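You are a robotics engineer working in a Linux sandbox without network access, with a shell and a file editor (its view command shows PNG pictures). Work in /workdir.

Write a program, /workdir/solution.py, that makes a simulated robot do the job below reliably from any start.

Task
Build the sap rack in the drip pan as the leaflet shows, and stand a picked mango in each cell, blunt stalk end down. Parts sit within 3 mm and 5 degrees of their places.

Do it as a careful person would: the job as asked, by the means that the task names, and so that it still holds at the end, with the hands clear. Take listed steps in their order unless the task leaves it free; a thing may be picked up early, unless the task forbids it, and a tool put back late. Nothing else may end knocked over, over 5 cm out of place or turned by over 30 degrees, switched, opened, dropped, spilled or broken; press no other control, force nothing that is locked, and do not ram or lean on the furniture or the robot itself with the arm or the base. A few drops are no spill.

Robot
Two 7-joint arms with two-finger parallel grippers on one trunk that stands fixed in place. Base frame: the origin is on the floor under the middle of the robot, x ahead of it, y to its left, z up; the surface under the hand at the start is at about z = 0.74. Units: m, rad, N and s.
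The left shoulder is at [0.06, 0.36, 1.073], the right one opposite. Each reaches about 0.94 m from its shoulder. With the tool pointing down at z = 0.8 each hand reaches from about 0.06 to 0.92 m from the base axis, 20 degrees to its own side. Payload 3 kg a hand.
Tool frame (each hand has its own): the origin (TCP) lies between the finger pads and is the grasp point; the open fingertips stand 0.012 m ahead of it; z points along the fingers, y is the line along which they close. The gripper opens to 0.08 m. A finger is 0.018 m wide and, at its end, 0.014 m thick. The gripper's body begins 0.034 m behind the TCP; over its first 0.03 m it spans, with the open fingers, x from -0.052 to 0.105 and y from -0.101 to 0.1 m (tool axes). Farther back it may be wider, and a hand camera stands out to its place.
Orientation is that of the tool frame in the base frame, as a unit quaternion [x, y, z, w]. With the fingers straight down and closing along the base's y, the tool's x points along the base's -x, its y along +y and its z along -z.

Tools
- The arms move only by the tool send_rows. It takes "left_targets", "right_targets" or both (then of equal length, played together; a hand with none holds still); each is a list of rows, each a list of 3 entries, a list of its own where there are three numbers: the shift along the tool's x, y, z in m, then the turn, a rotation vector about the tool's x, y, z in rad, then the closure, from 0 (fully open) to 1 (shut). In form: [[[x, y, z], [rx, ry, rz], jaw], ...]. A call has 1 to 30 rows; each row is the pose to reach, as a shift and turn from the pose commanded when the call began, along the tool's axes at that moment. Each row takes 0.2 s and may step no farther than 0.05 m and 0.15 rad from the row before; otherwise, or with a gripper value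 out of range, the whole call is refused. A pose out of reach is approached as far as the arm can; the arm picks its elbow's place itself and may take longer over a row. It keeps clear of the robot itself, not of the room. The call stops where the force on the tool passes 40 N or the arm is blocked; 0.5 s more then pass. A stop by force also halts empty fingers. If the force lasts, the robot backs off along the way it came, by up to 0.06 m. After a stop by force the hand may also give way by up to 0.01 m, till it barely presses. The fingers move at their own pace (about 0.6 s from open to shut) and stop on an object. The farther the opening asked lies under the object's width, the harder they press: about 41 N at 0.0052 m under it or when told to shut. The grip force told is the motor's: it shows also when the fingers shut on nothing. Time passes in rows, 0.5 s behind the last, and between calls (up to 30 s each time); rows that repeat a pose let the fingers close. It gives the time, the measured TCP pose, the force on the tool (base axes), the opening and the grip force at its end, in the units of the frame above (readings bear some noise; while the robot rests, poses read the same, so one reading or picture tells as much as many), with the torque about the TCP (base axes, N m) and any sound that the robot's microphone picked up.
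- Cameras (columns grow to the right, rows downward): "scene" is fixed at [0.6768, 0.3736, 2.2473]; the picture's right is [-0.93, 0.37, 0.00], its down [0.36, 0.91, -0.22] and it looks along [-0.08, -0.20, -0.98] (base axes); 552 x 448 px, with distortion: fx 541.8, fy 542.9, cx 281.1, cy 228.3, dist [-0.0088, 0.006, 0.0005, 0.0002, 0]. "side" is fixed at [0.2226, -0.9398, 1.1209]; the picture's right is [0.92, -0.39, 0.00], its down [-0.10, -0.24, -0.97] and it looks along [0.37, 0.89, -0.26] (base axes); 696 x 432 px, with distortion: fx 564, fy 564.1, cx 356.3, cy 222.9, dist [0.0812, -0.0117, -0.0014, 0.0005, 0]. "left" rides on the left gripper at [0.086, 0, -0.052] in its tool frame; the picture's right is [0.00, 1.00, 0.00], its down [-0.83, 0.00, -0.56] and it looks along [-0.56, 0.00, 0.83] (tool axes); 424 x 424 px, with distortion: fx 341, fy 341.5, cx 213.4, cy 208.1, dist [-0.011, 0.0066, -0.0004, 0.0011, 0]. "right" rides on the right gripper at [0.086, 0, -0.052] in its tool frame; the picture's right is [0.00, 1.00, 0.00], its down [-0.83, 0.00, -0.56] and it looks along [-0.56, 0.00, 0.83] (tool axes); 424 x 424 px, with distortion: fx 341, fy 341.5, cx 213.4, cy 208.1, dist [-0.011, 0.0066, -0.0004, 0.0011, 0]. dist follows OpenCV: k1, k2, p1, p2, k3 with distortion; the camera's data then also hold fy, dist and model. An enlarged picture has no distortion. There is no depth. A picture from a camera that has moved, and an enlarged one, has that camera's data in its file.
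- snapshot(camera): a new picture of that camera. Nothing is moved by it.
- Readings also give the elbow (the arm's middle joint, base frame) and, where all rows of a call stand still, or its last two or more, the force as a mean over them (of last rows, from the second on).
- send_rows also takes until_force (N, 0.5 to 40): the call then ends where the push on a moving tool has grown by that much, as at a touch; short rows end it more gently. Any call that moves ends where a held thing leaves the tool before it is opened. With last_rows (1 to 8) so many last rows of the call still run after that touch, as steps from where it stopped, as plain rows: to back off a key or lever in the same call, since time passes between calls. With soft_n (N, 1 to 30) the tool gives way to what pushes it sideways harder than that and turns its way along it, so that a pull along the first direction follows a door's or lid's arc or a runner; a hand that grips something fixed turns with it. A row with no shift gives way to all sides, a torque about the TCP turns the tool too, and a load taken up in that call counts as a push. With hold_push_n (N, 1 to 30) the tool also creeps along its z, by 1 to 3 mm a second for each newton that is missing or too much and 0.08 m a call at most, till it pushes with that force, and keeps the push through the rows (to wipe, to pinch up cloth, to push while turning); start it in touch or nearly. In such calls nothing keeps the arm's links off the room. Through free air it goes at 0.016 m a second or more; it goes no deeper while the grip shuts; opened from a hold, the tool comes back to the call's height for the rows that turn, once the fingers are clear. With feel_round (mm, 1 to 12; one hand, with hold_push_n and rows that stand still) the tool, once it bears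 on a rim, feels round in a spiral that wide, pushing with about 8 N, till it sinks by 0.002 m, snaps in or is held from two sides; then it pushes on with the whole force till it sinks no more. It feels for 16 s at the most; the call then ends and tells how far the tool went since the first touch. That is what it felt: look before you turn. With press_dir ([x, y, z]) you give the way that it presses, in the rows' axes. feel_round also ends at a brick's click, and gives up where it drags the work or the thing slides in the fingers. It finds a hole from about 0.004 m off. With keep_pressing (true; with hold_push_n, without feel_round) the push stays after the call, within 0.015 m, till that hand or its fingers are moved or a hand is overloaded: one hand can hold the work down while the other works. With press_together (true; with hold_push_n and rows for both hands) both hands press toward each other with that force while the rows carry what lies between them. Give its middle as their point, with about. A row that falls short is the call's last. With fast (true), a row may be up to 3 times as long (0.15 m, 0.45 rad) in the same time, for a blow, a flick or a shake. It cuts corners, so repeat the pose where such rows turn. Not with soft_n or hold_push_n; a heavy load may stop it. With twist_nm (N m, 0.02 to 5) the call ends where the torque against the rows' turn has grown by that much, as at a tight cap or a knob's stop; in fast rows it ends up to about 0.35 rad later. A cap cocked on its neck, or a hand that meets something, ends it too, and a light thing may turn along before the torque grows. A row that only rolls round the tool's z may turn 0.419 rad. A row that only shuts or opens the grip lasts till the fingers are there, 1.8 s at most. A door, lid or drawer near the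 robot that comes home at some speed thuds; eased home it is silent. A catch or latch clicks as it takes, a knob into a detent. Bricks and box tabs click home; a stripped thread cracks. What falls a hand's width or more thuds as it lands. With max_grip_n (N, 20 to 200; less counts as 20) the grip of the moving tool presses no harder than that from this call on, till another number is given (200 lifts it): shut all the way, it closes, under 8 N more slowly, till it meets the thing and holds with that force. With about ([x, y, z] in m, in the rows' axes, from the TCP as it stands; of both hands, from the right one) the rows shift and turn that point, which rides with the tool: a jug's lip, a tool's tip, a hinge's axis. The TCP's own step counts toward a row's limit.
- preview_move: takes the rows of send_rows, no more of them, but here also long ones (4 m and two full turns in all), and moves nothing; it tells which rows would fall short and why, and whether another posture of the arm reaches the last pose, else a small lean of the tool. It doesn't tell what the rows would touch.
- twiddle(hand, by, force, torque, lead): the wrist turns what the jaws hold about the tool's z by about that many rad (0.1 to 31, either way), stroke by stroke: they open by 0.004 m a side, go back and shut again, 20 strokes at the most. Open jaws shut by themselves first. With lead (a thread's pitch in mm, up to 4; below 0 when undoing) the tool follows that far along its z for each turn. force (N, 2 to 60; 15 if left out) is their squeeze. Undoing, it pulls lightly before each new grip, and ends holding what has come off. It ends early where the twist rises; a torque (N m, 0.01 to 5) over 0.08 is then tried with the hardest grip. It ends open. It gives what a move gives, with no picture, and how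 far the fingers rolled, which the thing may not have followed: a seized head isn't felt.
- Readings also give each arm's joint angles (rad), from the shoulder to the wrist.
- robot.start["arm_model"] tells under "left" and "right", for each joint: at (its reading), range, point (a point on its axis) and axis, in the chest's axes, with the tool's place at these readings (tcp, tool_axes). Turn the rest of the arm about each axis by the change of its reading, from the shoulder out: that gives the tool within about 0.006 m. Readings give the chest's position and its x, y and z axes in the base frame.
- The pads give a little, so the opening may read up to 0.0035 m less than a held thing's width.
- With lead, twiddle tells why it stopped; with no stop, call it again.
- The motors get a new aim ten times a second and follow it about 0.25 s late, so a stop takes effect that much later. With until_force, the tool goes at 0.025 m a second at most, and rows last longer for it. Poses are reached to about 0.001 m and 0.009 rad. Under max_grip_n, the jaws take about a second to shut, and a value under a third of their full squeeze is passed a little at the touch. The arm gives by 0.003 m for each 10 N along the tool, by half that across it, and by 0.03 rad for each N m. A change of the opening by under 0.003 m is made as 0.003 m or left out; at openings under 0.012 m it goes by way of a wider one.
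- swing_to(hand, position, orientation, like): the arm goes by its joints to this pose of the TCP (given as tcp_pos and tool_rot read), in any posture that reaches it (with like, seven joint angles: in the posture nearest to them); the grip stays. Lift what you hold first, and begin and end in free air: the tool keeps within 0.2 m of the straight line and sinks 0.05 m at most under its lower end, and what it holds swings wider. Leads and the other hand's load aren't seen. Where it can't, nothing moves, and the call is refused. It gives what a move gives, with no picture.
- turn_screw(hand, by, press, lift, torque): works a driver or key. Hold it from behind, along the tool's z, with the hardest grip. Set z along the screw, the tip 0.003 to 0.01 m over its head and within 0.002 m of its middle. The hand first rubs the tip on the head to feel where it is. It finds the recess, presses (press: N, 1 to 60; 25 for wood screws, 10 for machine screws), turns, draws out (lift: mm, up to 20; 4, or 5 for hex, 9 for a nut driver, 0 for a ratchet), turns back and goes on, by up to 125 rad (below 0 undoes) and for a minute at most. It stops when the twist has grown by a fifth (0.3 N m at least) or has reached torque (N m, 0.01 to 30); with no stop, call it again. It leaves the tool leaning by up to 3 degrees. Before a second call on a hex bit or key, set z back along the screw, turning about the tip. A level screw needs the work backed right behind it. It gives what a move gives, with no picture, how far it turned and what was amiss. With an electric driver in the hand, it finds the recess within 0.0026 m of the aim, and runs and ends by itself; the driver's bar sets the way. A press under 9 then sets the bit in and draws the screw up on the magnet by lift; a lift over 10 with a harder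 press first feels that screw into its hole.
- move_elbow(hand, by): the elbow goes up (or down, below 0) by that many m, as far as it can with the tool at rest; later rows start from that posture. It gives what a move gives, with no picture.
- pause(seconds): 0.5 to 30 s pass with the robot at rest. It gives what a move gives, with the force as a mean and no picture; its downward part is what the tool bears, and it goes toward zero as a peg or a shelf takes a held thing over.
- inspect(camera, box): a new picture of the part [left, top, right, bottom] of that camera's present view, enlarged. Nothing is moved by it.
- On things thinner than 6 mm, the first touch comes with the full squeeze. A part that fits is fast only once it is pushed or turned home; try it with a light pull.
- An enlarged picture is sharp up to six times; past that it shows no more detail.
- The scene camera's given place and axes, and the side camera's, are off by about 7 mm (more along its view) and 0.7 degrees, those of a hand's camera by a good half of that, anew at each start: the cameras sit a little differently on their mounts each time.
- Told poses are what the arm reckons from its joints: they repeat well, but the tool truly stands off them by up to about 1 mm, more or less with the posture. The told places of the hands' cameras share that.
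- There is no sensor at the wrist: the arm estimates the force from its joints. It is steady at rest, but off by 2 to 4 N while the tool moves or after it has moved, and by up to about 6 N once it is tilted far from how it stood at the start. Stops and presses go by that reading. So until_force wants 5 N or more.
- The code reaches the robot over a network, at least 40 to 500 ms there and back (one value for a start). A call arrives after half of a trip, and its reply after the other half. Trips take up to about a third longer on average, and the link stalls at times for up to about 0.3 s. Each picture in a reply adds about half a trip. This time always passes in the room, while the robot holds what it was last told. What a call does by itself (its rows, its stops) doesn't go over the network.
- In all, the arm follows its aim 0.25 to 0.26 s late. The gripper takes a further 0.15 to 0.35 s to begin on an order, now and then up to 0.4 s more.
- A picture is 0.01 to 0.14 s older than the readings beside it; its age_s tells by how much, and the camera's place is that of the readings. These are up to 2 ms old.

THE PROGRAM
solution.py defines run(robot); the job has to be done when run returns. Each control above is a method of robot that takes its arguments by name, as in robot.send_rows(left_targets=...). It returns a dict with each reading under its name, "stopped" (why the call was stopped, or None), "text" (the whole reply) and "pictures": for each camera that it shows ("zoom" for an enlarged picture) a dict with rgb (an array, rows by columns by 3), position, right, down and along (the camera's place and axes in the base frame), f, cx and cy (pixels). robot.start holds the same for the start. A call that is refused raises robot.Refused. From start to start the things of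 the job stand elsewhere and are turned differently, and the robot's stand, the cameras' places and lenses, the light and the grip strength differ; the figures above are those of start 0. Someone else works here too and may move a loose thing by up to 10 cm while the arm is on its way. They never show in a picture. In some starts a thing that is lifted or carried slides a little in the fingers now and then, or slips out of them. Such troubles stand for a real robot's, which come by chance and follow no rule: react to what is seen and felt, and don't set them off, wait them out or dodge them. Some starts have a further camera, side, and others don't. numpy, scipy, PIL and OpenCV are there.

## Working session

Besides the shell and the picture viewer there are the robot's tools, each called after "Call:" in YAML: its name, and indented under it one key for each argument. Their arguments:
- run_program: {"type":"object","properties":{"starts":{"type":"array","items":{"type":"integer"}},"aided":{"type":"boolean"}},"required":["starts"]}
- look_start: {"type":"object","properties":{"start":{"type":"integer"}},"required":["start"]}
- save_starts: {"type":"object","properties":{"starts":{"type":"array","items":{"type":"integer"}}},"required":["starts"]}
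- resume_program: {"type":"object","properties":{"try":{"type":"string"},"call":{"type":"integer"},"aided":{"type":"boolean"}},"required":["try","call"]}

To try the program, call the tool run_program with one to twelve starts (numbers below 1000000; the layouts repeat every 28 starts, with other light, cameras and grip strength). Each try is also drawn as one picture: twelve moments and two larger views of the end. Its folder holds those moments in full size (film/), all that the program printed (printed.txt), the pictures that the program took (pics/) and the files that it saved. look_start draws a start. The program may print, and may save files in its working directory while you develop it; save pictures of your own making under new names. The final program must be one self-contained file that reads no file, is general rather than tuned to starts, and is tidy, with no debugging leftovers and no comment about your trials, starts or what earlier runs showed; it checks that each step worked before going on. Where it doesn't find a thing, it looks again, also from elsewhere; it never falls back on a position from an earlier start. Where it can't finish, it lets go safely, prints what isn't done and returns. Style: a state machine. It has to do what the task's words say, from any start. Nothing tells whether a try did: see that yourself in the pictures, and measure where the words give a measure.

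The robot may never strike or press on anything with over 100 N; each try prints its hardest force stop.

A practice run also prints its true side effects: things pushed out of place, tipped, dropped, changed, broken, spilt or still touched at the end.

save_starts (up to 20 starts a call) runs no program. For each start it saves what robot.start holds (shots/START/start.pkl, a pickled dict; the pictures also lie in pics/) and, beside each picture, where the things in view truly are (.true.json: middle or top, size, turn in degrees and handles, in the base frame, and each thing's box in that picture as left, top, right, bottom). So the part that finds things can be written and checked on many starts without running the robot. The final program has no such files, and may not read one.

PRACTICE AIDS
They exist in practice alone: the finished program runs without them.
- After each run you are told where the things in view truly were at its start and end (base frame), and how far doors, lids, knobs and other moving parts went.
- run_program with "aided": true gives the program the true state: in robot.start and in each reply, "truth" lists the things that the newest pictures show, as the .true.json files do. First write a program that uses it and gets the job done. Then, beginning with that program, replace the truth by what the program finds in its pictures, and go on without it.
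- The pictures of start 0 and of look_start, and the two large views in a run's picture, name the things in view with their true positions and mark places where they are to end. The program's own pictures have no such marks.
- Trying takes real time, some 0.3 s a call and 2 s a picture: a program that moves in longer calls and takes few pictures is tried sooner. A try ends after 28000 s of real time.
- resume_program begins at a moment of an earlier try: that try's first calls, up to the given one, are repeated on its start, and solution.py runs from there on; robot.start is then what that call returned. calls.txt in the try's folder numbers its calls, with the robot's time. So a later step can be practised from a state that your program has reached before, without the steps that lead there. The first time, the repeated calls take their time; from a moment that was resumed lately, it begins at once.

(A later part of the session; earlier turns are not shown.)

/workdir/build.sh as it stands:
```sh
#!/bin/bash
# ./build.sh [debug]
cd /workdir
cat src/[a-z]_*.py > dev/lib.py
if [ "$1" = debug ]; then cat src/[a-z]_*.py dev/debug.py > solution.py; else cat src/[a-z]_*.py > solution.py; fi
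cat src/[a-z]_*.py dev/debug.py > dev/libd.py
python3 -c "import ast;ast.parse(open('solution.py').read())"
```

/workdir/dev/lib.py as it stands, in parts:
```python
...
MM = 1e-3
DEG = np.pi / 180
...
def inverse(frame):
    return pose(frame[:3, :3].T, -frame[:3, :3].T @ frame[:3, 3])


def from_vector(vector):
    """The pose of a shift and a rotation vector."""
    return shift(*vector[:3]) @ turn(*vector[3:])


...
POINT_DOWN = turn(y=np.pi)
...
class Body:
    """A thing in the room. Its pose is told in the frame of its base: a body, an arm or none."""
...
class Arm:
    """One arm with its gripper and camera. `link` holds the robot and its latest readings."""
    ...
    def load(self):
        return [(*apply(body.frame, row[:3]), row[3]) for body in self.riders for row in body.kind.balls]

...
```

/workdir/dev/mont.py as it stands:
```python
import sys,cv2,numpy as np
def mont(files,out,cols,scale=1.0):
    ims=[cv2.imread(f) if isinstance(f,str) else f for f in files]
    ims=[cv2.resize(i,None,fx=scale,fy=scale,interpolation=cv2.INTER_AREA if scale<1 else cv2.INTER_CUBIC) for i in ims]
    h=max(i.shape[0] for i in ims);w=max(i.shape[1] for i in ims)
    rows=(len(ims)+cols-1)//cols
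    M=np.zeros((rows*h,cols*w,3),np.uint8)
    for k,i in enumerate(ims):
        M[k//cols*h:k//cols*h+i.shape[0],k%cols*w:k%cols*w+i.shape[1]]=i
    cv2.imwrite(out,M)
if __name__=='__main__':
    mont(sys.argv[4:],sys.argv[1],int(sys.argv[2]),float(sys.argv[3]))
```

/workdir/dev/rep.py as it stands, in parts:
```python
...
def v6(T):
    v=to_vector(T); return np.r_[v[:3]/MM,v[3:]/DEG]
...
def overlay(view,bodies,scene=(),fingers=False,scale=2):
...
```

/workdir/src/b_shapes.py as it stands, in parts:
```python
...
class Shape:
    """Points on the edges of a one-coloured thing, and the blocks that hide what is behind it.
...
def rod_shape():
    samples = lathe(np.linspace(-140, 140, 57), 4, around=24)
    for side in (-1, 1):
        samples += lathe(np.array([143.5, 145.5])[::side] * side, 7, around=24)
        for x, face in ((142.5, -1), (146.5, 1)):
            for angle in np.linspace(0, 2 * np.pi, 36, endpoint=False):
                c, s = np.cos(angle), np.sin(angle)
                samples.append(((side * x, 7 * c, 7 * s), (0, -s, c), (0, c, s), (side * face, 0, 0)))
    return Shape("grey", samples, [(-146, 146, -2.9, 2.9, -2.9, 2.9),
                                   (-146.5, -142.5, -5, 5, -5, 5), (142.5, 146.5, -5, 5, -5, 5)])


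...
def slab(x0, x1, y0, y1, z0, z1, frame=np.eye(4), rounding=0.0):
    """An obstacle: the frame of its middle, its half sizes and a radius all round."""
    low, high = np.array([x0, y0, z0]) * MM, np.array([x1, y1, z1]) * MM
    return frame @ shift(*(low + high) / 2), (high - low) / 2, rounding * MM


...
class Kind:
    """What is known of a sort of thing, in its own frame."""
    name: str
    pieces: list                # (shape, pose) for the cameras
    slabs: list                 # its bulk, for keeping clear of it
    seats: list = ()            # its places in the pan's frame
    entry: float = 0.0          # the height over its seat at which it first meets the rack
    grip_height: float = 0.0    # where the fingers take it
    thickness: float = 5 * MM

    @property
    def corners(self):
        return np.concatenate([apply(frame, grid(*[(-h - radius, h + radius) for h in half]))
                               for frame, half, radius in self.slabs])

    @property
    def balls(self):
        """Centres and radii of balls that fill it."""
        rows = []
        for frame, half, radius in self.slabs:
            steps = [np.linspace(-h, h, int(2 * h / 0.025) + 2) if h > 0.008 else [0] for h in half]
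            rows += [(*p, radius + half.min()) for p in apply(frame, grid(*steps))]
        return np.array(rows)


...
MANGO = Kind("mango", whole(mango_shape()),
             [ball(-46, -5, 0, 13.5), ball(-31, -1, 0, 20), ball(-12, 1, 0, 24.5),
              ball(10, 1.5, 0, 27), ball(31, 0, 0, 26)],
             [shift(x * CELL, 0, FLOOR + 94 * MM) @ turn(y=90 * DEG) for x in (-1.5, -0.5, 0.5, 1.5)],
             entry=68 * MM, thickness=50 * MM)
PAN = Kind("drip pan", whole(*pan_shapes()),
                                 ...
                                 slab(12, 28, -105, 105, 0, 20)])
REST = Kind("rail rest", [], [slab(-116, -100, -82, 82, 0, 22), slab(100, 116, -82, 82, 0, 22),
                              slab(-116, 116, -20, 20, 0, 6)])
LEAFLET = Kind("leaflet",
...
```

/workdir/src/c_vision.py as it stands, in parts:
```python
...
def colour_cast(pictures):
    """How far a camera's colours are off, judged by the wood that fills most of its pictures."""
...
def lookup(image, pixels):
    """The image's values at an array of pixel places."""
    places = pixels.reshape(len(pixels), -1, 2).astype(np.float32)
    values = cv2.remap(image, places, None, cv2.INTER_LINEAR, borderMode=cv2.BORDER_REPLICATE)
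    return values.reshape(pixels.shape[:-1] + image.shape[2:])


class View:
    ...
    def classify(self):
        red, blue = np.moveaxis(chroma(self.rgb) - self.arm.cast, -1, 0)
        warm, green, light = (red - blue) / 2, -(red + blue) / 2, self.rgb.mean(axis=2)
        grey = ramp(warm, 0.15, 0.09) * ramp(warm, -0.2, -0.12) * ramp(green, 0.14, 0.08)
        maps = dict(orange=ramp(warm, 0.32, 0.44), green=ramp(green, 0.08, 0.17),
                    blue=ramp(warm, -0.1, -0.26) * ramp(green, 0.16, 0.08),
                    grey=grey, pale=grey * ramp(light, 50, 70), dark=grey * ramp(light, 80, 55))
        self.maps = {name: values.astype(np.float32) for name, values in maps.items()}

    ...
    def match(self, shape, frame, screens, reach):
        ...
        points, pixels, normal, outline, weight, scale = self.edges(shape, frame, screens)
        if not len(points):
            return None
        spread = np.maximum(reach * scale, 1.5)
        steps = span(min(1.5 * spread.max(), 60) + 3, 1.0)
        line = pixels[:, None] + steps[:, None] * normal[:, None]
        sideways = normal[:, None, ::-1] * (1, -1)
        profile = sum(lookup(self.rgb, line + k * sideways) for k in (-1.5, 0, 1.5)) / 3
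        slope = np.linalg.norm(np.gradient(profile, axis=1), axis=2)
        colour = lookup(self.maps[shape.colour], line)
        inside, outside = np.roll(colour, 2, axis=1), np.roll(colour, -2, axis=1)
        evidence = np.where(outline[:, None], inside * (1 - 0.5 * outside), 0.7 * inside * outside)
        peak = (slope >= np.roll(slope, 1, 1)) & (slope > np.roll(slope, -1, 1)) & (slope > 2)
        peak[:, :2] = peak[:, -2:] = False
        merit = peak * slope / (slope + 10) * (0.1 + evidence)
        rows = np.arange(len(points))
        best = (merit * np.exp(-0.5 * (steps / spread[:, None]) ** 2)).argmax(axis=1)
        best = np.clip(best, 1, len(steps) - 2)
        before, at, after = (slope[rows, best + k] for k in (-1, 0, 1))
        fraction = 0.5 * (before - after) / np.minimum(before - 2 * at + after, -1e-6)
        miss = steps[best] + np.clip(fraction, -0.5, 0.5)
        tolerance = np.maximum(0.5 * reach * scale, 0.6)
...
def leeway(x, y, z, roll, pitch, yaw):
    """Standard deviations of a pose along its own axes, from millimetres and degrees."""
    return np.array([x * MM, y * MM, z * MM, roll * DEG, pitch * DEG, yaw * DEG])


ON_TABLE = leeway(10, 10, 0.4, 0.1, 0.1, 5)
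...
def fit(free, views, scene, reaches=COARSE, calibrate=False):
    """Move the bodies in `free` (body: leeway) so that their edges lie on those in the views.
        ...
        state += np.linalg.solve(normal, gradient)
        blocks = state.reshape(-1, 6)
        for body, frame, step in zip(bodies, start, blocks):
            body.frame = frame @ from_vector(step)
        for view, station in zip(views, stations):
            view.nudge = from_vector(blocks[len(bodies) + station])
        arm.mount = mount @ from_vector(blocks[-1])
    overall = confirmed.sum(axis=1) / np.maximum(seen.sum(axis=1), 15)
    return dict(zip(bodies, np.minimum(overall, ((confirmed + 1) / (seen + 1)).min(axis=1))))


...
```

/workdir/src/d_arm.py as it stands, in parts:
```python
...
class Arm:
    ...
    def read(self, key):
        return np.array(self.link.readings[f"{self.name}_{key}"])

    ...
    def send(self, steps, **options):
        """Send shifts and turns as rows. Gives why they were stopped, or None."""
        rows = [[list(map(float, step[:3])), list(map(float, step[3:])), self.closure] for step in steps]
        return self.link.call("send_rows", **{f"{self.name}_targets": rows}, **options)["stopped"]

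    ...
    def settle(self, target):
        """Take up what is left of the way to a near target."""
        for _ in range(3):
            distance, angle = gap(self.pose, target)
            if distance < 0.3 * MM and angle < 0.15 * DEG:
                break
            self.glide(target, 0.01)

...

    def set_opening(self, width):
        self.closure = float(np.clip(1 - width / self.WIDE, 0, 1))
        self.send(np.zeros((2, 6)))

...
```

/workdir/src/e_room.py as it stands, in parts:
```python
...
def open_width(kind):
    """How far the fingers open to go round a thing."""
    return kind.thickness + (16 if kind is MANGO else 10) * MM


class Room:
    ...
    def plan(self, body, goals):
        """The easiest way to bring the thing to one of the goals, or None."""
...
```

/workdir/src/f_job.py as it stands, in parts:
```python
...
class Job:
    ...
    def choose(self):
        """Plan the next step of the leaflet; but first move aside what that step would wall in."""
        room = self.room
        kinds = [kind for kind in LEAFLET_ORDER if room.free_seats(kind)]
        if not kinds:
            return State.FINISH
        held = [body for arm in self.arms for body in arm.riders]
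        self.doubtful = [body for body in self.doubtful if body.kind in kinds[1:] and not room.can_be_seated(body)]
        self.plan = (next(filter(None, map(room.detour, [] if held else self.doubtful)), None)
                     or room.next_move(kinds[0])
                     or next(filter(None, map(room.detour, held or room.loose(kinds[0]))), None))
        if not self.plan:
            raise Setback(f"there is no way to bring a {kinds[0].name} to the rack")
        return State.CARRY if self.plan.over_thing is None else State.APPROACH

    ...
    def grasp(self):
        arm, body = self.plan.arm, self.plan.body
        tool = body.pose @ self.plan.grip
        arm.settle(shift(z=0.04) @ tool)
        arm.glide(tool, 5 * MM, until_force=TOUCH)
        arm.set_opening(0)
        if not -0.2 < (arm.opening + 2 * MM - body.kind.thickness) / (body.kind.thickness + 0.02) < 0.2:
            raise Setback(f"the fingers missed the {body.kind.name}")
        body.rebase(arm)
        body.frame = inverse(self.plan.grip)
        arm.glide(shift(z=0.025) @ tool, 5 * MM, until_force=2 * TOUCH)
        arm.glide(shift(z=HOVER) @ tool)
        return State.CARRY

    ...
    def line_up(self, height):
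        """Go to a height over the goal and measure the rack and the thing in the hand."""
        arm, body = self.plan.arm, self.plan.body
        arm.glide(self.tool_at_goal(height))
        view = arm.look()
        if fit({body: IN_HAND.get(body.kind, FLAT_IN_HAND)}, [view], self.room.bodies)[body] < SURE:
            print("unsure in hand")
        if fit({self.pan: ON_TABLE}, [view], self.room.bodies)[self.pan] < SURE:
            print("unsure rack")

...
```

View /workdir/dev/m.png

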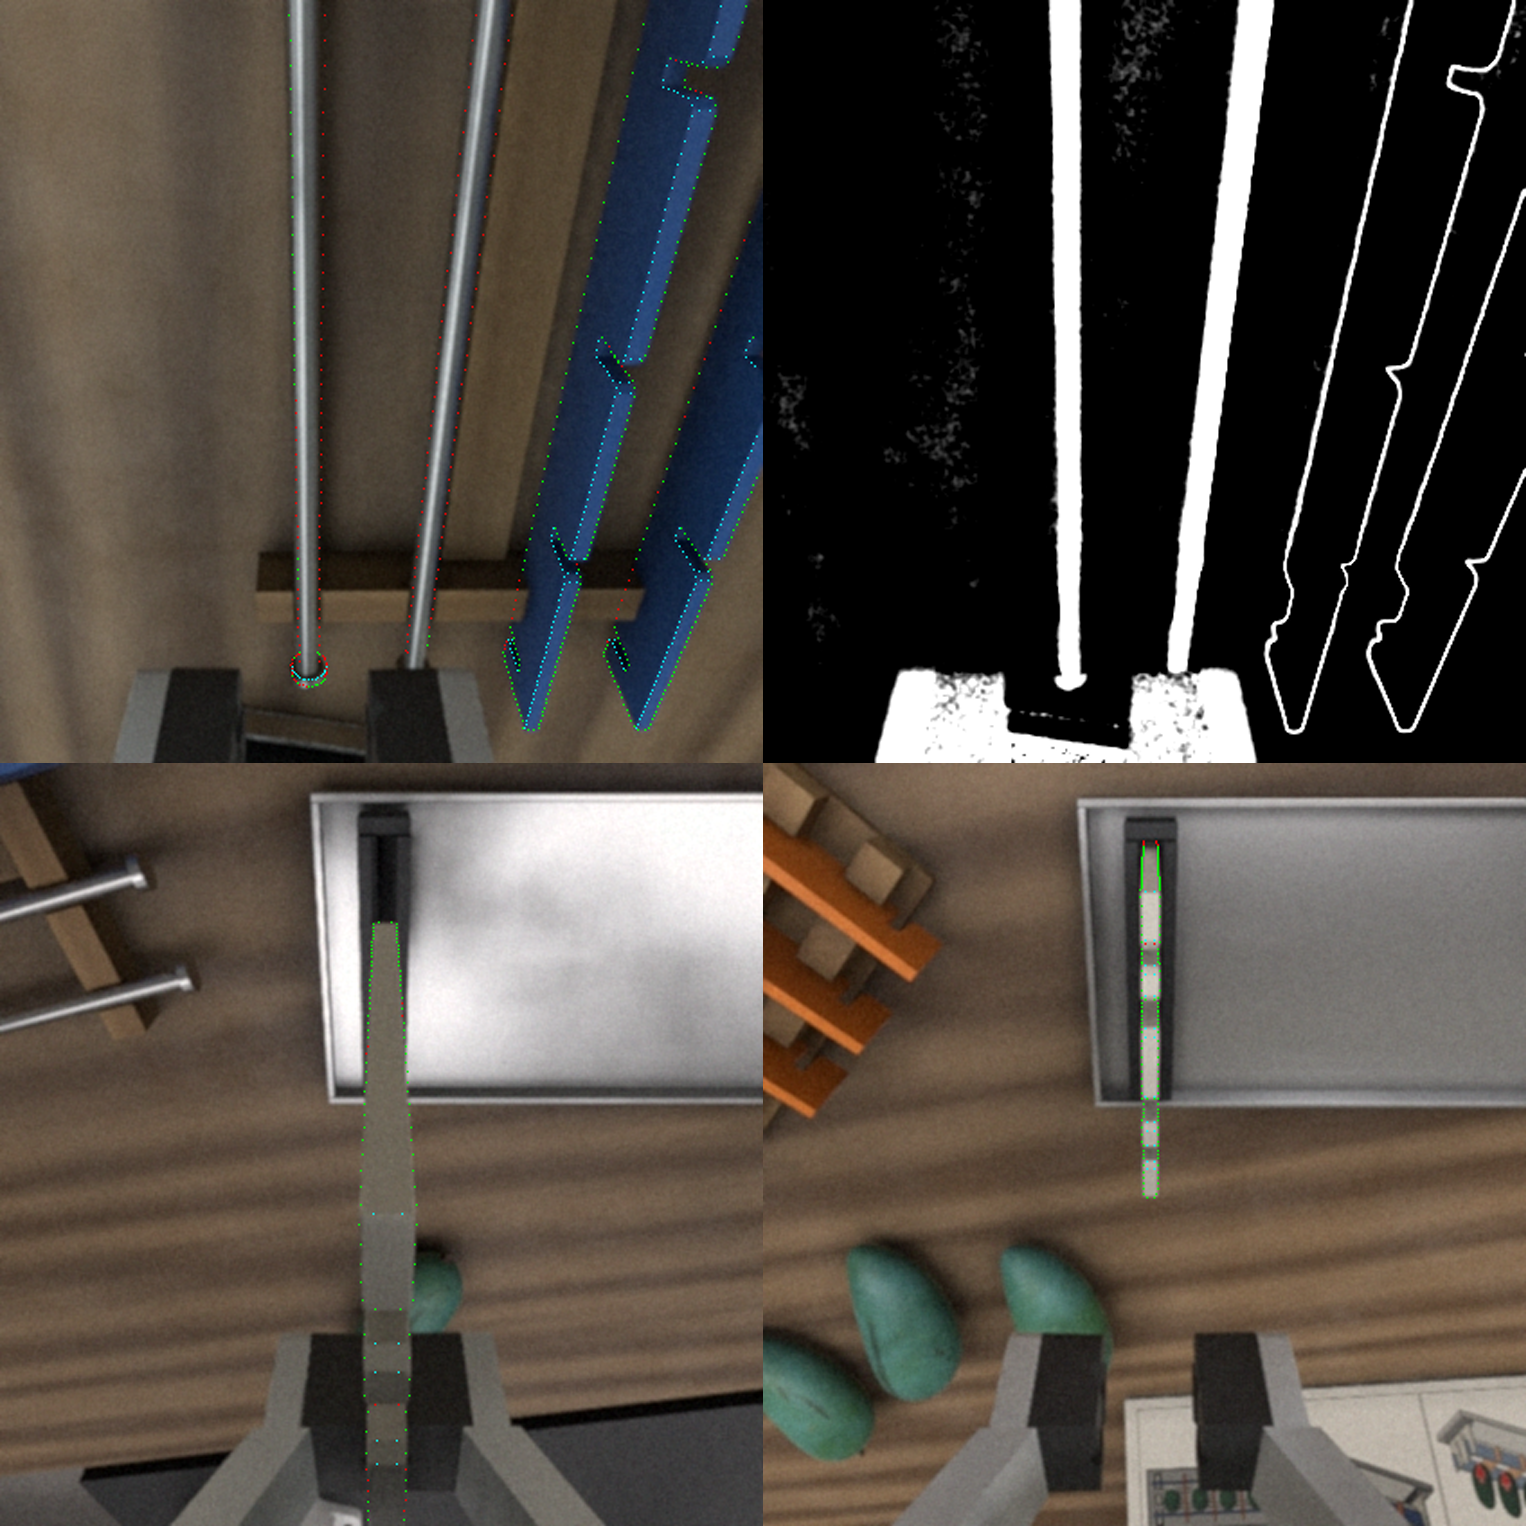

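```bash
cd /workdir && python3 - <<'E'
p='src/c_vision.py'; s=open(p).read()
s=s.replace('''                    grey=grey, pale=''','''                    grey=grey, steel=grey, pale=''')
s=s.replace('''        slope = np.linalg.norm(np.gradient(profile, axis=1), axis=2)
        colour = lookup(self.maps[shape.colour], line)
''','''        colour = lookup(self.maps[shape.colour], line)
        if shape.colour == "steel":     # it mirrors the table at its rim, and differs only in hue
            profile = np.dstack([profile, 80 * colour])
        slope = np.linalg.norm(np.gradient(profile, axis=1), axis=2)
''')
s=s.replace("((confirmed + 1) / (seen + 1))","((confirmed + 3) / (seen + 3))")
open(p,'w').write(s)
p='src/b_shapes.py'; s=open(p).read()
s=s.replace('''Shape("grey", samples, [(-146''','''Shape("steel", samples, [(-146''').replace("57), 4, around=24)","57), 3.85, around=24)")
s=s.replace('''[slab(-116, -100, -82, 82, 0, 22), slab(100, 116, -82, 82, 0, 22),
                              slab(-116, 116, -20, 20, 0, 6)]''','''[slab(-116, -100, -82, 82, 0, 22), slab(100, 116, -82, 82, 0, 22),
                              slab(-116, 116, -11, 11, 0, 8)]''')
s=s.replace("    thickness: float = 5 * MM\n","    thickness: float = 5 * MM\n    squeeze: float = 45         # the grip that it bears, in newtons\n")
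s=s.replace("entry=68 * MM, thickness=50 * MM)","entry=68 * MM, thickness=47 * MM, squeeze=20)")
open(p,'w').write(s)
p='src/d_arm.py'; s=open(p).read()
s=s.replace('''    def set_opening(self, width):
        self.closure = float(np.clip(1 - width / self.WIDE, 0, 1))
        self.send(np.zeros((2, 6)))''','''    def set_opening(self, width, **options):
        self.closure = float(np.clip(1 - width / self.WIDE, 0, 1))
        self.send(np.zeros((2, 6)), **options)''')
open(p,'w').write(s)
p='src/e_room.py'; s=open(p).read()
s=s.replace("(16 if kind is MANGO else 10)","(19 if kind is MANGO else 10)")
open(p,'w').write(s)
p='src/f_job.py'; s=open(p).read()
s=s.replace('''        arm.set_opening(0)
''','''        arm.settle(tool)
        arm.set_opening(0, max_grip_n=body.kind.squeeze)
''')
s=s.replace('''        if fit({self.pan: ON_TABLE}''','''        if self.plan.goal.base and fit({self.pan: ON_TABLE}''')
open(p,'w').write(s)
E
./build.sh debug;  cat dev/o1.txt | tail -5| sed 's/there is no way to bring a/NO/; s/ to the rack//; s/\/0 / /g; s/ro[d][01][lr]:[01]\.. //g; s/rai[01][lr]:0\.. //g; s/div[012][lr]:0\.. //g'
```

```text
7 23s pla0r:0.5 pla1r:1.6 man0r:1.2/70 man1r:2.3/64 man2r:2.5/64 man3l:2.7/70
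8 11s pla0l:2.3/12 pla1r:0.4 man0r:2.0/70 man1r:1.7/42 man2r:3.8/52 NO mango
9 21s pla1r:0.5 pla0r:0.3 rai1l:1.7 man3r:1.8/70 man2l:1.5/52 man1r:2.1/64 man0r:1.5/80
18 30s pla1r:0.7 pla0r:1.6 man3r:1.2/80 man0r:1.6/70 man2l:1.4/42 NO mango
19 18s manNonel:5.0/16 pla0r:2.5/12 pla1r:0.3 div2r:2.0/12 man0r:1.5/64 man1r:1.5/64 man2r:1.7/42 man3r:3.3/85
```

Call:
run_program:
  starts: [0]
  aided: true

```text
start 0: the program ran to its end; ended at 537 s after 357 calls; force stops 0; side effects: none; picture: runs/009_start0/film.png
truly, at the start (base frame, m): drip pan middle [0.527, 0.002, 0.753], turned 78.0 degrees; end plate middle [0.5, -0.352, 0.795], turned 35.0 degrees; end plate middle [0.524, -0.387, 0.795], turned 35.0 degrees; cell divider middle [0.428, -0.249, 0.766], turned 35.0 degrees; cell divider middle [0.452, -0.283, 0.766], turned 35.0 degrees; cell divider middle [0.476, -0.318, 0.766], turned 35.0 degrees; bearer rod middle [0.566, 0.362, 0.761], turned -88.0 degrees; side rail middle [0.65, 0.365, 0.766], turned -88.0 degrees; bearer rod middle [0.608, 0.363, 0.761], turned -88.0 degrees; side rail middle [0.692, 0.367, 0.766], turned -88.0 degrees; picked mango middle [0.695, -0.232, 0.763], turned 1.0 degrees; picked mango middle [0.677, -0.324, 0.763], turned -5.0 degrees; picked mango middle [0.732, -0.422, 0.763], turned 17.0 degrees; picked mango middle [0.688, 0.05, 0.763], turned -91.0 degrees; rail rest middle [0.629, 0.364, 0.751], turned -88.0 degrees; plate stand middle [0.476, -0.318, 0.75], turned -55.0 degrees
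truly, at the end (base frame, m): drip pan middle [0.527, 0.002, 0.753], turned 78.0 degrees; end plate middle [0.499, -0.132, 0.792], turned -12.0 degrees; end plate middle [0.555, 0.138, 0.792], turned 168.0 degrees; cell divider middle [0.541, 0.071, 0.822], turned 168.0 degrees; cell divider middle [0.513, -0.064, 0.822], turned 168.0 degrees; cell divider middle [0.527, 0.003, 0.822], turned 168.0 degrees; bearer rod middle [0.543, -0.002, 0.784], turned -102.0 degrees; side rail middle [0.56, -0.004, 0.822], turned -102.0 degrees; bearer rod middle [0.509, 0.004, 0.784], turned -102.0 degrees; side rail middle [0.493, 0.01, 0.822], turned -102.0 degrees; picked mango middle [0.695, -0.232, 0.763], turned 1.0 degrees; picked mango middle [0.677, -0.324, 0.763], turned -5.0 degrees; picked mango middle [0.541, 0.111, 0.838], turned -44.0 degrees; picked mango middle [0.688, 0.05, 0.763], turned -91.0 degrees
unsure rack
unsure rack
unsure rack
grasp: the right hand did not get to its goal: stopped in row 8 (right hand): the force on the tool changed by as much as was asked; the commanded pose now lies on the row's line, as far along as the tool got
```

```bash
cd /workdir
awk '/plan left bearer rod/{f=1} f' runs/009_start0/debug.txt | cut -c1-150 | grep -E "plan|share|stopped|SETBACK|release" | sed 's/ at \[.*//' | awk 'NR>0' | grep -v "== " | sed 's/moved//; s/  */ /g' | head -90; tail -42 runs/009_start0/debug.txt | cut -c1-160
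```

```text
[101] plan left bearer rod seat 0 cost 0.3 grip [ 0. 0. 2.5 0. -0. 0. ] [ 0.49 0.36 0.16 2.01 -0.08 0.78 -1.08]
[106] fit53 rail rest share 0.75 [-0.48 0.42 0.15 -0.01 0.03 -0.08]
[106] fit54 bearer rod share 0.54 [ 0.11 -0.18 0. 0.01 -0.03 -0.17]
[108] fit55 rail rest share 0.75 [-0.04 -0.34 0.31 0.04 -0.05 0.07]
[108] fit56 bearer rod share 0.52 [-0.25 0.01 -0. -0. 0.01 -0.06]
[121] fit57 bearer rod share 0.89 [ 0. 0.03 0.02 -0. 2.19 -0.08]
[121] fit58 drip pan share 0.81 [ 0.09 -0.06 -0.21 -0.02 0. -0.29]
[123] fit59 bearer rod share 0.81 [ 0. -0.01 0.66 0. -0.39 -0.03]
[123] fit60 drip pan share 0.63 [ 0.02 0.09 -0.21 -0. -0.03 0.09]
[131] fit61 bearer rod share 0.72 [ 0.63 0.38 1.43 -0.01 0.21 0.16]
[131] plan left bearer rod seat 1 cost 1.3 grip [ 0. 0. 2.5 0. -0. 0. ] [ 0.49 0.28 0.18 2.13 -0.08 0.73 -1.06]
[135] fit62 rail rest share 0.83 [ 0.4 -0.03 -0.36 -0.01 0.03 -0.11]
[135] fit63 bearer rod share 0.71 [ 0.19 0.14 0. -0.01 -0.03 -0.12]
[137] fit64 rail rest share 0.79 [-0.2 -0.01 0.59 -0.03 0.06 0.13]
[137] fit65 bearer rod share 0.65 [-0.49 -0.14 -0.01 0.01 -0.01 0.03]
[150] fit66 bearer rod share 0.82 [ 0. 0.05 -0.06 -0. 1.48 -0.07]
[150] fit67 drip pan share 0.58 [-1.01 0.04 -0.18 -0.01 0. 0.01]
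[152] fit68 bearer rod share 0.95 [ 0. -0.03 0.14 -0. -0.41 -0.05]
[152] fit69 drip pan share 0.61 [-0.04 -0.31 0.05 0. -0.04 -0.02]
[156] stopped: stopped in row 28 (left hand): the force on the tool changed by as much as was asked; the commanded pose now l
[160] fit70 bearer rod share 0.71 [ 0.45 -0.15 0.93 -0. 0.48 0.12]
[160] plan left side rail seat 0 cost 0.2 grip [ 0. 0. 28. 0. -0. 0.] [ 0.49 0.33 0.15 1.92 -0.07 0.9 -1.11]
[164] fit71 rail rest share 0.92 [-0.1 -0.16 -0.24 -0.01 0. -0.09]
[164] fit72 side rail share 1.00 [-0.1 -0.02 0.02 -0.08 0.01 -0.01]
[166] fit73 rail rest share 0.95 [ 0.35 0.24 -0.02 0.02 -0.02 0.06]
[166] fit74 side rail share 0.99 [-0.03 0.24 0.07 0.44 -0.03 -0. ]
[178] fit75 side rail share 0.83 [-0.67 0.03 0.19 -0.05 0.54 0.02]
[178] fit76 drip pan share 0.76 [ 0.54 -0.06 -0.31 0.01 -0.01 0.16]
[180] fit77 side rail share 0.94 [ 1.13 0.01 -0.38 -0.03 -0.92 -0.02]
[180] fit78 drip pan share 0.85 [-0.16 -0.61 -0.15 0.09 -0.01 -0.07]
[188] fit79 side rail share 0.98 [-0.79 -0.22 -1.53 0.01 -0.21 -0.1 ]
[188] plan left side rail seat 1 cost 0.3 grip [ 0. 0. 28. 0. -0. 0.] [ 0.49 0.17 0.19 2.16 -0.05 0.82 -1.07]
[192] fit80 rail rest share 1.00 [-0.33 -0.17 -0. 0.03 0. -0.07]
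[192] fit81 side rail share 1.00 [-0.01 0.06 -0.01 0.15 0.01 -0. ]
[194] fit82 rail rest share 0.99 [ 0.14 0.13 -0.01 0.01 0. 0.01]
[194] fit83 side rail share 0.99 [-0.02 0.16 -0. 0.31 0.01 -0. ]
[207] fit84 side rail share 0.89 [ 0.69 0.02 -0.6 -0.05 -0.47 -0.03]
[207] fit85 drip pan share 0.69 [ 1.05 0.22 0.24 0.05 0.01 -0.14]
[209] fit86 side rail share 0.94 [ 0.05 -0. 0.02 -0.02 -0.08 0.01]
[209] fit87 drip pan share 0.74 [-0.47 0.2 0.54 0.05 0.03 0.12]
[217] fit88 side rail share 0.98 [-0.36 0.53 -1.7 -0.1 0.01 -0.02]
[217] plan left cell divider seat 2 cost 0.6 grip [ 0. 0. 28. -0. -0. -180.] [ 0.42 0.18 0.12 2.14 -0.03 0.83 0.35]
[221] fit89 plate stand share 0.91 [ 0.71 -0.58 -0.12 -0.1 -0.06 -0.26]
[221] fit90 cell divider share 1.00 [-0.07 -0.01 -0.02 -0.02 -0.04 0. ]
[223] fit91 plate stand share 0.85 [-0.19 -0.1 -0.09 -0.09 -0.05 0.05]
[223] fit92 cell divider share 1.00 [ 0.03 -0.08 0.05 -0.18 0.02 -0.04]
[237] fit93 cell divider share 0.86 [-0.03 -0.03 0.97 0.06 0.3 0.05]
[237] fit94 drip pan share 0.73 [ 0.26 -0.78 -0.33 -0.06 0.02 0.05]
[239] fit95 cell divider share 0.92 [ 0.22 -0.02 0.45 0.01 0.1 0.04]
[239] fit96 drip pan share 0.71 [ 0.01 0.29 -0.34 0.12 -0.01 0.02]
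[247] fit97 cell divider share 1.00 [ 0.19 -0.3 -1.15 -0.41 0.2 0.04]
[247] plan right cell divider seat 1 cost 0.3 grip [ 0. 0. 28. 0. -0. 0.] [ 0.46 0.26 0.2 2.03 -0.06 0.86 -2.23]
[252] fit98 plate stand share 0.97 [ 0.04 0.11 0.21 0.03 -0. 0.16]
[252] fit99 cell divider share 1.00 [-0.05 0. 0.02 0.09 -0.02 -0.03]
[254] fit100 plate stand share 0.91 [ 0.09 0.09 0.31 0.03 -0.01 0. ]
[254] fit101 cell divider share 1.00 [-0.09 -0.04 0.05 -0.06 -0.04 -0. ]
[266] fit102 cell divider share 0.65 [ 1.22 -0.06 -0.42 0.1 -0.35 0.09]
[266] fit103 drip pan share 0.60 [ 0.78 -0.02 0.01 0. 0.06 0.11]
[268] fit104 cell divider share 0.78 [-0.67 0.01 0.64 0. 0.12 0. ]
[268] fit105 drip pan share 0.62 [ 0.31 0.32 0.18 0.05 -0.01 -0.03]
[276] fit106 cell divider share 0.84 [ 0.19 0.98 -0.9 -0.46 0.52 -0.03]
[276] plan left cell divider seat 0 cost 0.9 grip [ 0. 0. 28. -0. -0. -180.] [ 0.62 0.34 0.15 1.91 -0.06 0.9 0.58]
[283] fit107 plate stand share 1.00 [-0.12 -0.13 -0.01 -0. -0. -0.22]
[283] fit108 cell divider share 1.00 [ 0.01 -0. -0. -0. -0.02 -0. ]
[285] fit109 plate stand share 1.00 [ 0.38 0.3 -0.02 -0. -0.01 0.18]
[285] fit110 cell divider share 1.00 [ 0.03 -0.03 -0.01 -0.06 -0.05 0. ]
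[299] fit111 cell divider share 0.90 [-0.27 -0.03 -0.11 0.04 0.43 0.06]
[299] fit112 drip pan share 0.73 [-1.26 0.97 0.52 -0.05 0.06 -0.12]
[301] fit113 cell divider share 0.98 [ 0.57 -0.02 0.25 0.01 -0.28 0.03]
[301] fit114 drip pan share 0.72 [ 0.03 -0.73 0.07 -0.15 0.07 -0.06]
[309] fit115 cell divider share 1.00 [-0.1 -0.3 -0.95 -0.49 -0.09 -0.09]
[309] plan right mango seat 3 cost 1.8 grip [ -22. 0.4 0. 39.17 2.05 -169.68] [ 0.27 0.55 0.3 1.72 1.08 1.21 -2.27]
[315] fit116 mango share 1.00 [-2.03 1.81 -0.04 -1.73 -0.53 -0.63]
[317] fit117 mango share 1.00 [-0.03 0.22 0.39 -0.58 -0.02 0.07]
[332] fit118 mango share 0.71 [ 4.39 0.49 -6.48 7.24 9.43 -0.51]
[332] fit119 drip pan share 0.00 [0. 0. 0. 0. 0. 0.]
[334] fit120 mango share 0.65 [-0.68 -0.04 0.28 9.38 -1.58 -0.08]
[334] fit121 drip pan share 0.59 [-0.61 -1.91 -0.39 -0.01 0.04 0.33]
[342] fit122 mango share 0.48 [ 0.88 1.23 -0.55 0.79 -2.23 -2.3 ]
[342] plan right mango seat 2 cost 2.5 grip [ -22. 0.4 0. 39.17 2.05 -169.68] [ 0.19 0.44 0.26 1.88 1.07 1.28 -2.36]
[347] fit123 mango share 1.00 [-2.85 0.44 -0.07 -1.04 0.24 -0.37]
[349] fit124 mango share 0.99 [-0.68 -0.19 -0.06 -4.53 -1.03 0.09]
[353] stopped: stopped in row 8 (right hand): the force on the tool changed by as much as was asked; the commanded pose now l
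[353] SETBACK the right hand did not get to its goal: stopped in row 8 (right hand): the force on the tool changed by as much as was asked; the comman
[301] fit113 cell divider share 0.98 moved [ 0.57 -0.02  0.25  0.01 -0.28  0.03] at [511.14 -64.41 849.24] 168.0
[301] fit114 drip pan share 0.72 moved [ 0.03 -0.73  0.07 -0.15  0.07 -0.06] at [526.98   2.53 740.54] 77.9
[305] left at [513.4 -65.  832.6] F [-1.5 -0.5  2.5] w 0.0045 g 40.8
[305] == release cpu 30s real 173s
[306] left at [513.3 -64.9 831.6] F [-1.1 -1.   0.1] w 0.0145 g 0.1
[307] left at [513.8 -64.8 871.9] F [-0.6 -0.8 -1.2] w 0.0145 g 0.0
[308] == check cpu 30s real 175s
[309] fit115 cell divider share 1.00 moved [-0.1  -0.3  -0.95 -0.49 -0.09 -0.09] at [513.28 -64.63 803.78] 168.1
[309] == choose cpu 31s real 175s
[309] plan right mango seat 3 cost 1.8 grip [ -22.      0.4     0.     39.17    2.05 -169.68] [ 0.27  0.55  0.3   1.72  1.08  1.21 -2.27]
[309] == approach cpu 33s real 178s
[311] right at [ 300.3 -550.3 1140.1] F [ 0.7 -0.1 -1.1] w 0.0663 g 0.1
[315] fit116 mango share 1.00 moved [-2.03  1.81 -0.04 -1.73 -0.53 -0.63] at [ 732.   -422.8   763.33] 16.5
[317] fit117 mango share 1.00 moved [-0.03  0.22  0.39 -0.58 -0.02  0.07] at [ 731.85 -422.6   763.71] 16.6
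[317] == grasp cpu 34s real 182s
[321] right at [ 711.  -429.   761.6] F [-0.3  0.2  0.7] w 0.0663 g 0.0
[325] right at [ 711.6 -428.1  760.7] F [-1.3 -0.8 -0.8] w 0.0475 g 17.2
[326] right at [ 710.7 -428.3  786.3] F [-0.1 -0.8 -4.2] w 0.0467 g 17.5
[327] == carry cpu 34s real 186s
[332] fit118 mango share 0.71 moved [ 4.39  0.49 -6.48  7.24  9.43 -0.51] at [545.94 109.64 965.39] 121.8
[332] fit119 drip pan share 0.00 moved [0. 0. 0. 0. 0. 0.] at [526.98   2.53 740.54] 77.9
[332] == insert cpu 34s real 190s
[334] fit120 mango share 0.65 moved [-0.68 -0.04  0.28  9.38 -1.58 -0.08] at [548.77 102.93 916.29] -77.3
[334] fit121 drip pan share 0.59 moved [-0.61 -1.91 -0.39 -0.01  0.04  0.33] at [528.71   1.53 740.15] 78.2
[338] right at [551.5 101.2 865.9] F [-3.5 -1.   2.3] w 0.0466 g 17.0
[338] == release cpu 34s real 195s
[339] right at [551.3 101.3 865.9] F [-0.5 -1.2 -0.8] w 0.0565 g 0.0
[340] right at [552.6 101.1 904.6] F [-1.3  0.2 -3.6] w 0.0565 g 0.0
[341] == check cpu 34s real 198s
[342] fit122 mango share 0.48 moved [ 0.88  1.23 -0.55  0.79 -2.23 -2.3 ] at [550.4  104.04 838.66] -103.3
[342] == choose cpu 34s real 198s
[342] plan right mango seat 2 cost 2.5 grip [ -22.      0.4     0.     39.17    2.05 -169.68] [ 0.19  0.44  0.26  1.88  1.07  1.28 -2.36]
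[342] == approach cpu 35s real 199s
[343] right at [552.6 101.  994.7] F [-0.1  0.8 -1.5] w 0.0655 g 0.1
[347] fit123 mango share 1.00 moved [-2.85  0.44 -0.07 -1.04  0.24 -0.37] at [ 677.05 -324.84  763.18] -5.9
[349] fit124 mango share 0.99 moved [-0.68 -0.19 -0.06 -4.53 -1.03  0.09] at [ 676.37 -324.96  763.05] -5.7
[349] == grasp cpu 36s real 202s
[353] stopped: stopped in row 8 (right hand): the force on the tool changed by as much as was asked; the commanded pose now l
[353] right at [ 654.5 -322.4  760.4] F [ 0.1 -0.7  0.6] w 0.0655 g 0.1
[353] SETBACK the right hand did not get to its goal: stopped in row 8 (right hand): the force on the tool changed by as much as was asked; the commanded pose n
[353] == recover cpu 36s real 204s
[353] == finish cpu 36s real 204s
```

View /workdir/runs/009_start0/film.png

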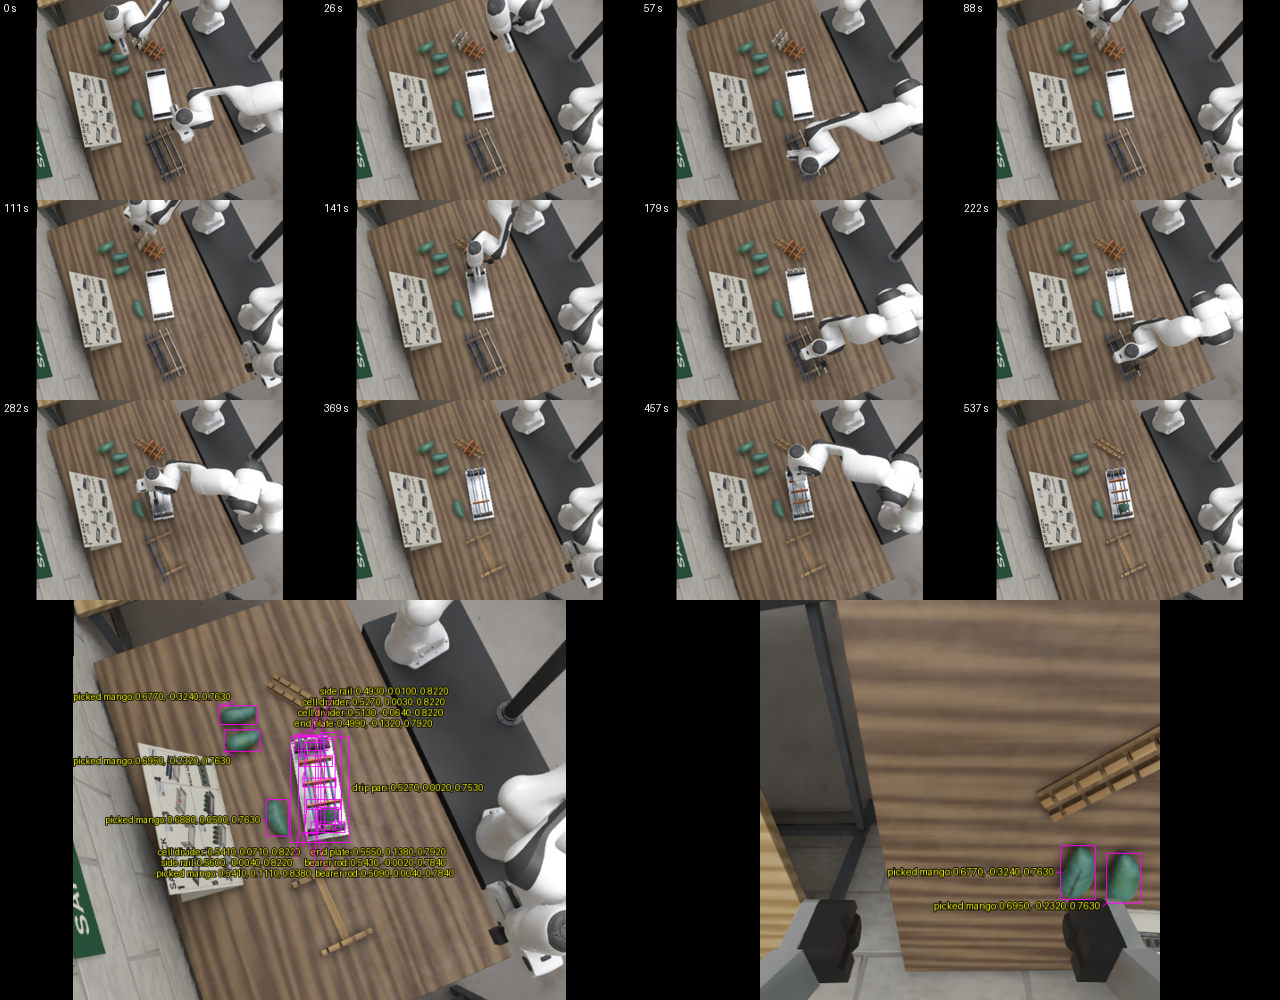

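```bash
cd /workdir && python3 dev/mont.py dev/m.png 4 1.0 runs/009_start0/dbg/{117,118,120,121,122,124,057,067}.png
```

```text
(no output)
```

View /workdir/dev/m.png

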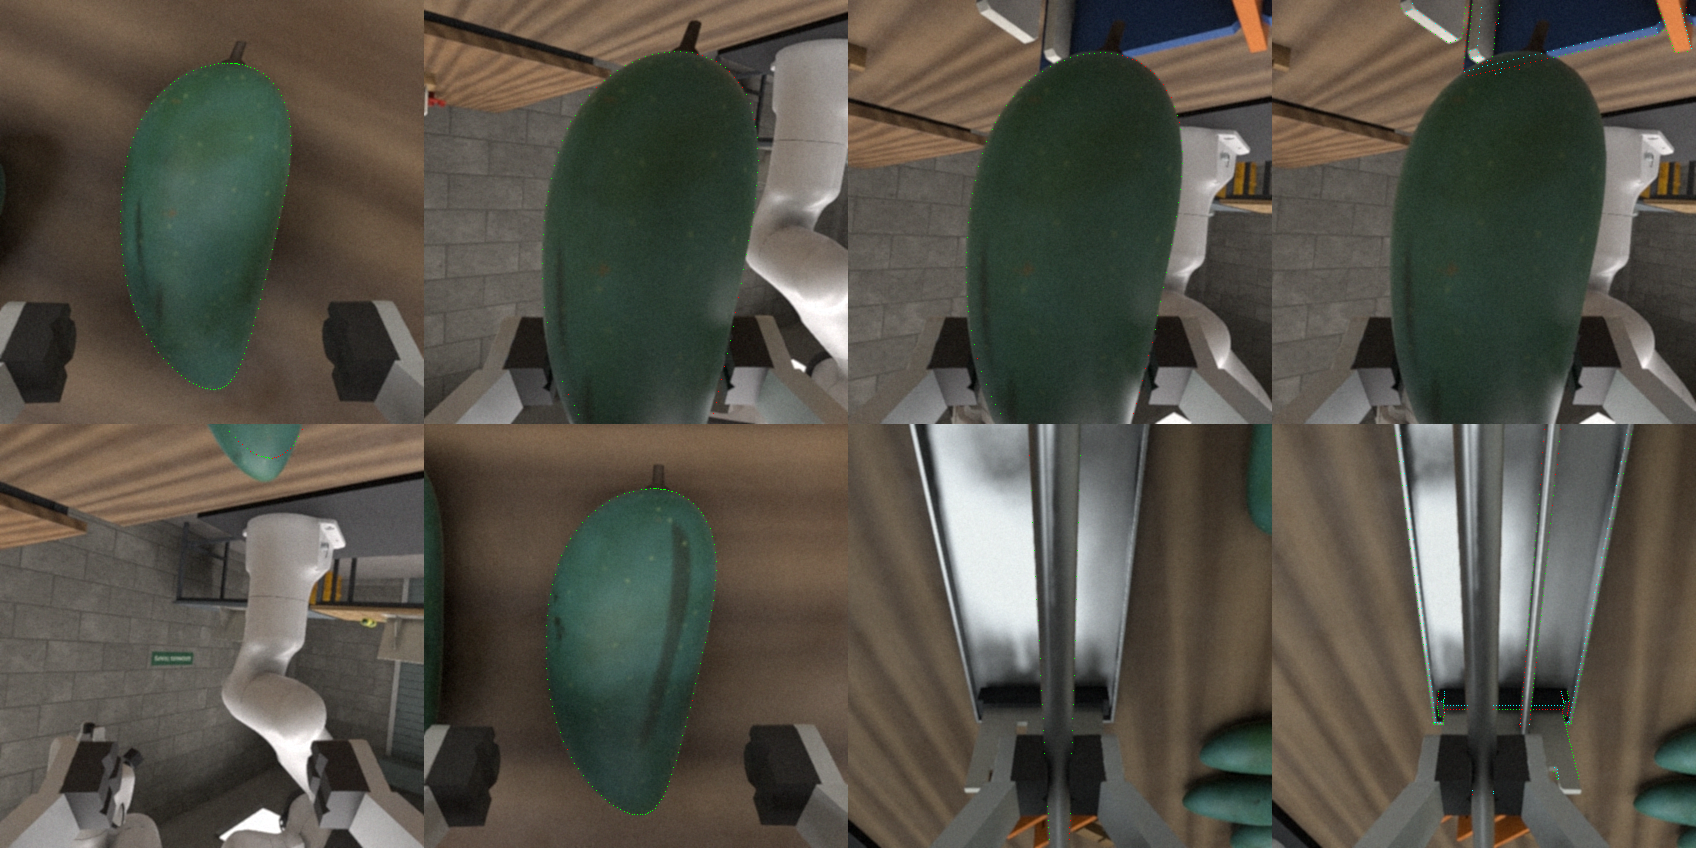

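```bash
cd /workdir && python3 - <<'E'
import pickle
st,log=pickle.load(open('runs/009_start0/log.pkl','rb'))
for i in (317,332,334,342,347):
    r=log[i-1][2]
    print(i,[ {k:t[k] for k in t if k not in('box','size','name')} for t in r.get('truth',[]) if 'mango' in t['name']])
print(log[352][2]['text'])
E
ls runs/009_start0/film | tail -3; cat runs/009_start0/printed.txt | tail -3 | cut -c1-200
```

```text
317 [{'centre': [0.695, -0.232, 0.763], 'yaw': 1.0, 'tilt': 6, 'foot_top_z': [0.732, 0.794]}, {'centre': [0.677, -0.324, 0.763], 'yaw': -5.0, 'tilt': 6, 'foot_top_z': [0.732, 0.794]}, {'centre': [0.732, -0.422, 0.763], 'yaw': 17.0, 'tilt': 6, 'foot_top_z': [0.732, 0.794]}, {'centre': [0.688, 0.05, 0.763], 'yaw': -91.0, 'tilt': 6, 'foot_top_z': [0.732, 0.794]}]
332 [{'centre': [0.695, -0.232, 0.763], 'yaw': 1.0, 'tilt': 6, 'foot_top_z': [0.732, 0.794]}, {'centre': [0.677, -0.324, 0.763], 'yaw': -5.0, 'tilt': 6, 'foot_top_z': [0.732, 0.794]}, {'centre': [0.55, 0.105, 0.969], 'yaw': 125.0, 'tilt': 91, 'foot_top_z': [0.91, 1.029]}, {'centre': [0.688, 0.05, 0.763], 'yaw': -91.0, 'tilt': 6, 'foot_top_z': [0.732, 0.794]}]
334 [{'centre': [0.695, -0.232, 0.763], 'yaw': 1.0, 'tilt': 6, 'foot_top_z': [0.732, 0.794]}, {'centre': [0.677, -0.324, 0.763], 'yaw': -5.0, 'tilt': 6, 'foot_top_z': [0.732, 0.794]}, {'centre': [0.553, 0.1, 0.921], 'yaw': -53.0, 'tilt': 82, 'foot_top_z': [0.858, 0.983]}, {'centre': [0.688, 0.05, 0.763], 'yaw': -91.0, 'tilt': 6, 'foot_top_z': [0.732, 0.794]}]
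342 [{'centre': [0.695, -0.232, 0.763], 'yaw': 1.0, 'tilt': 6, 'foot_top_z': [0.732, 0.794]}, {'centre': [0.677, -0.324, 0.763], 'yaw': -5.0, 'tilt': 6, 'foot_top_z': [0.732, 0.794]}, {'centre': [0.541, 0.111, 0.838], 'yaw': -44.0, 'tilt': 68, 'foot_top_z': [0.774, 0.902]}, {'centre': [0.688, 0.05, 0.763], 'yaw': -91.0, 'tilt': 6, 'foot_top_z': [0.732, 0.794]}]
347 [{'centre': [0.695, -0.232, 0.763], 'yaw': 1.0, 'tilt': 6, 'foot_top_z': [0.732, 0.794]}, {'centre': [0.677, -0.324, 0.763], 'yaw': -5.0, 'tilt': 6, 'foot_top_z': [0.732, 0.794]}, {'centre': [0.541, 0.111, 0.838], 'yaw': -44.0, 'tilt': 68, 'foot_top_z': [0.774, 0.902]}, {'centre': [0.688, 0.05, 0.763], 'yaw': -91.0, 'tilt': 6, 'foot_top_z': [0.732, 0.794]}]
time: 530.2
left_tcp_pos: [0.3, 0.5501, 1.1403]
left_tool_rot: [0.0, 1.0, -0.001, 0.001]
left_force: [0.8, -0.8, -1.2]
left_wrist_torque: [0.01, -0.16, -0.08]
left_gripper_width: 0.0145
left_grip_force: 0.1
left_joint angles: [-0.504, -0.827, -0.129, 2.606, -0.094, 1.36, -0.572]
left_elbow: [-0.0999, 0.284, 1.3471]
right_tcp_pos: [0.6545, -0.3224, 0.7604]
right_tool_rot: [0.957, 0.011, 0.284, 0.057]
right_force: [0.1, -0.7, 0.6]
right_wrist_torque: [0.2, -0.03, 0.2]
right_gripper_width: 0.0655
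right_grip_force: 0.1
right_joint angles: [-0.133, 0.689, 0.113, 1.97, -2.196, 0.173, -1.07]
right_elbow: [0.3231, -0.386, 1.265]
right joints allow a turn about the tool's z of: [4.014, -3.491]
chest position: [0.0, -0.0, 1.0732]
chest axes: [[1.0, 0.0, 0.0], [0.0, 1.0, 0.0], [0.0, 0.0, 1.0]]
stopped in row 8 (right hand): the force on the tool changed by as much as was asked; the commanded pose now lies on the row's line, as far along as the tool got
09_369s.png
10_457s.png
11_537s.png
unsure rack
unsure rack
grasp: the right hand did not get to its goal: stopped in row 8 (right hand): the force on the tool changed by as much as was asked; the commanded pose now lies on the row's line, as far along as the 
```

```bash
cd /workdir && cat > dev/t5.py <<'E'
from rep import *
job,views,log=load('009_start0')
import re
arm=job.arms[0]
txt=open('runs/009_start0/debug.txt').read()
m=np.array(re.findall(r'mount right \[(.*)\]',txt)[-1].split(),float); arm.mount=Arm.MOUNT@from_vector(np.r_[m[:3]*MM,m[3:]*DEG])
arm.cast=colour_cast([views[k].picture for k in (12,14,16,18)]); [v.classify() for v in views.values()]
g=from_vector(np.r_[np.array([-22,.4,0])*MM,np.array([39.17,2.05,-169.68])*DEG])@POINT_DOWN
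b=Body(MANGO,inverse(g),arm)
ims=[overlay(views[332],[b])]
for lw in (leeway(4,1,4,10,10,5),leeway(2,1,1,3,2,3),leeway(1,.5,.3,1,.5,1)):
    b.frame=inverse(g); views[332].nudge=np.eye(4)
    print(fit({b:lw},[views[332]],[])[b],v6(g@b.frame))
ims.append(overlay(views[332],[b]))
mont(ims,'dev/m.png',2)
E
python3 dev/t5.py
```

```text
0.772151897296686 [ 4.85  0.53 -5.81 -0.01 12.3   0.05]
0.7901234567901234 [ 2.58  0.59 -6.13 -0.99  5.76  1.44]
0.34673822147202915 [ 0.17 -0.63 -0.13 -0.09  0.05  0.86]
```

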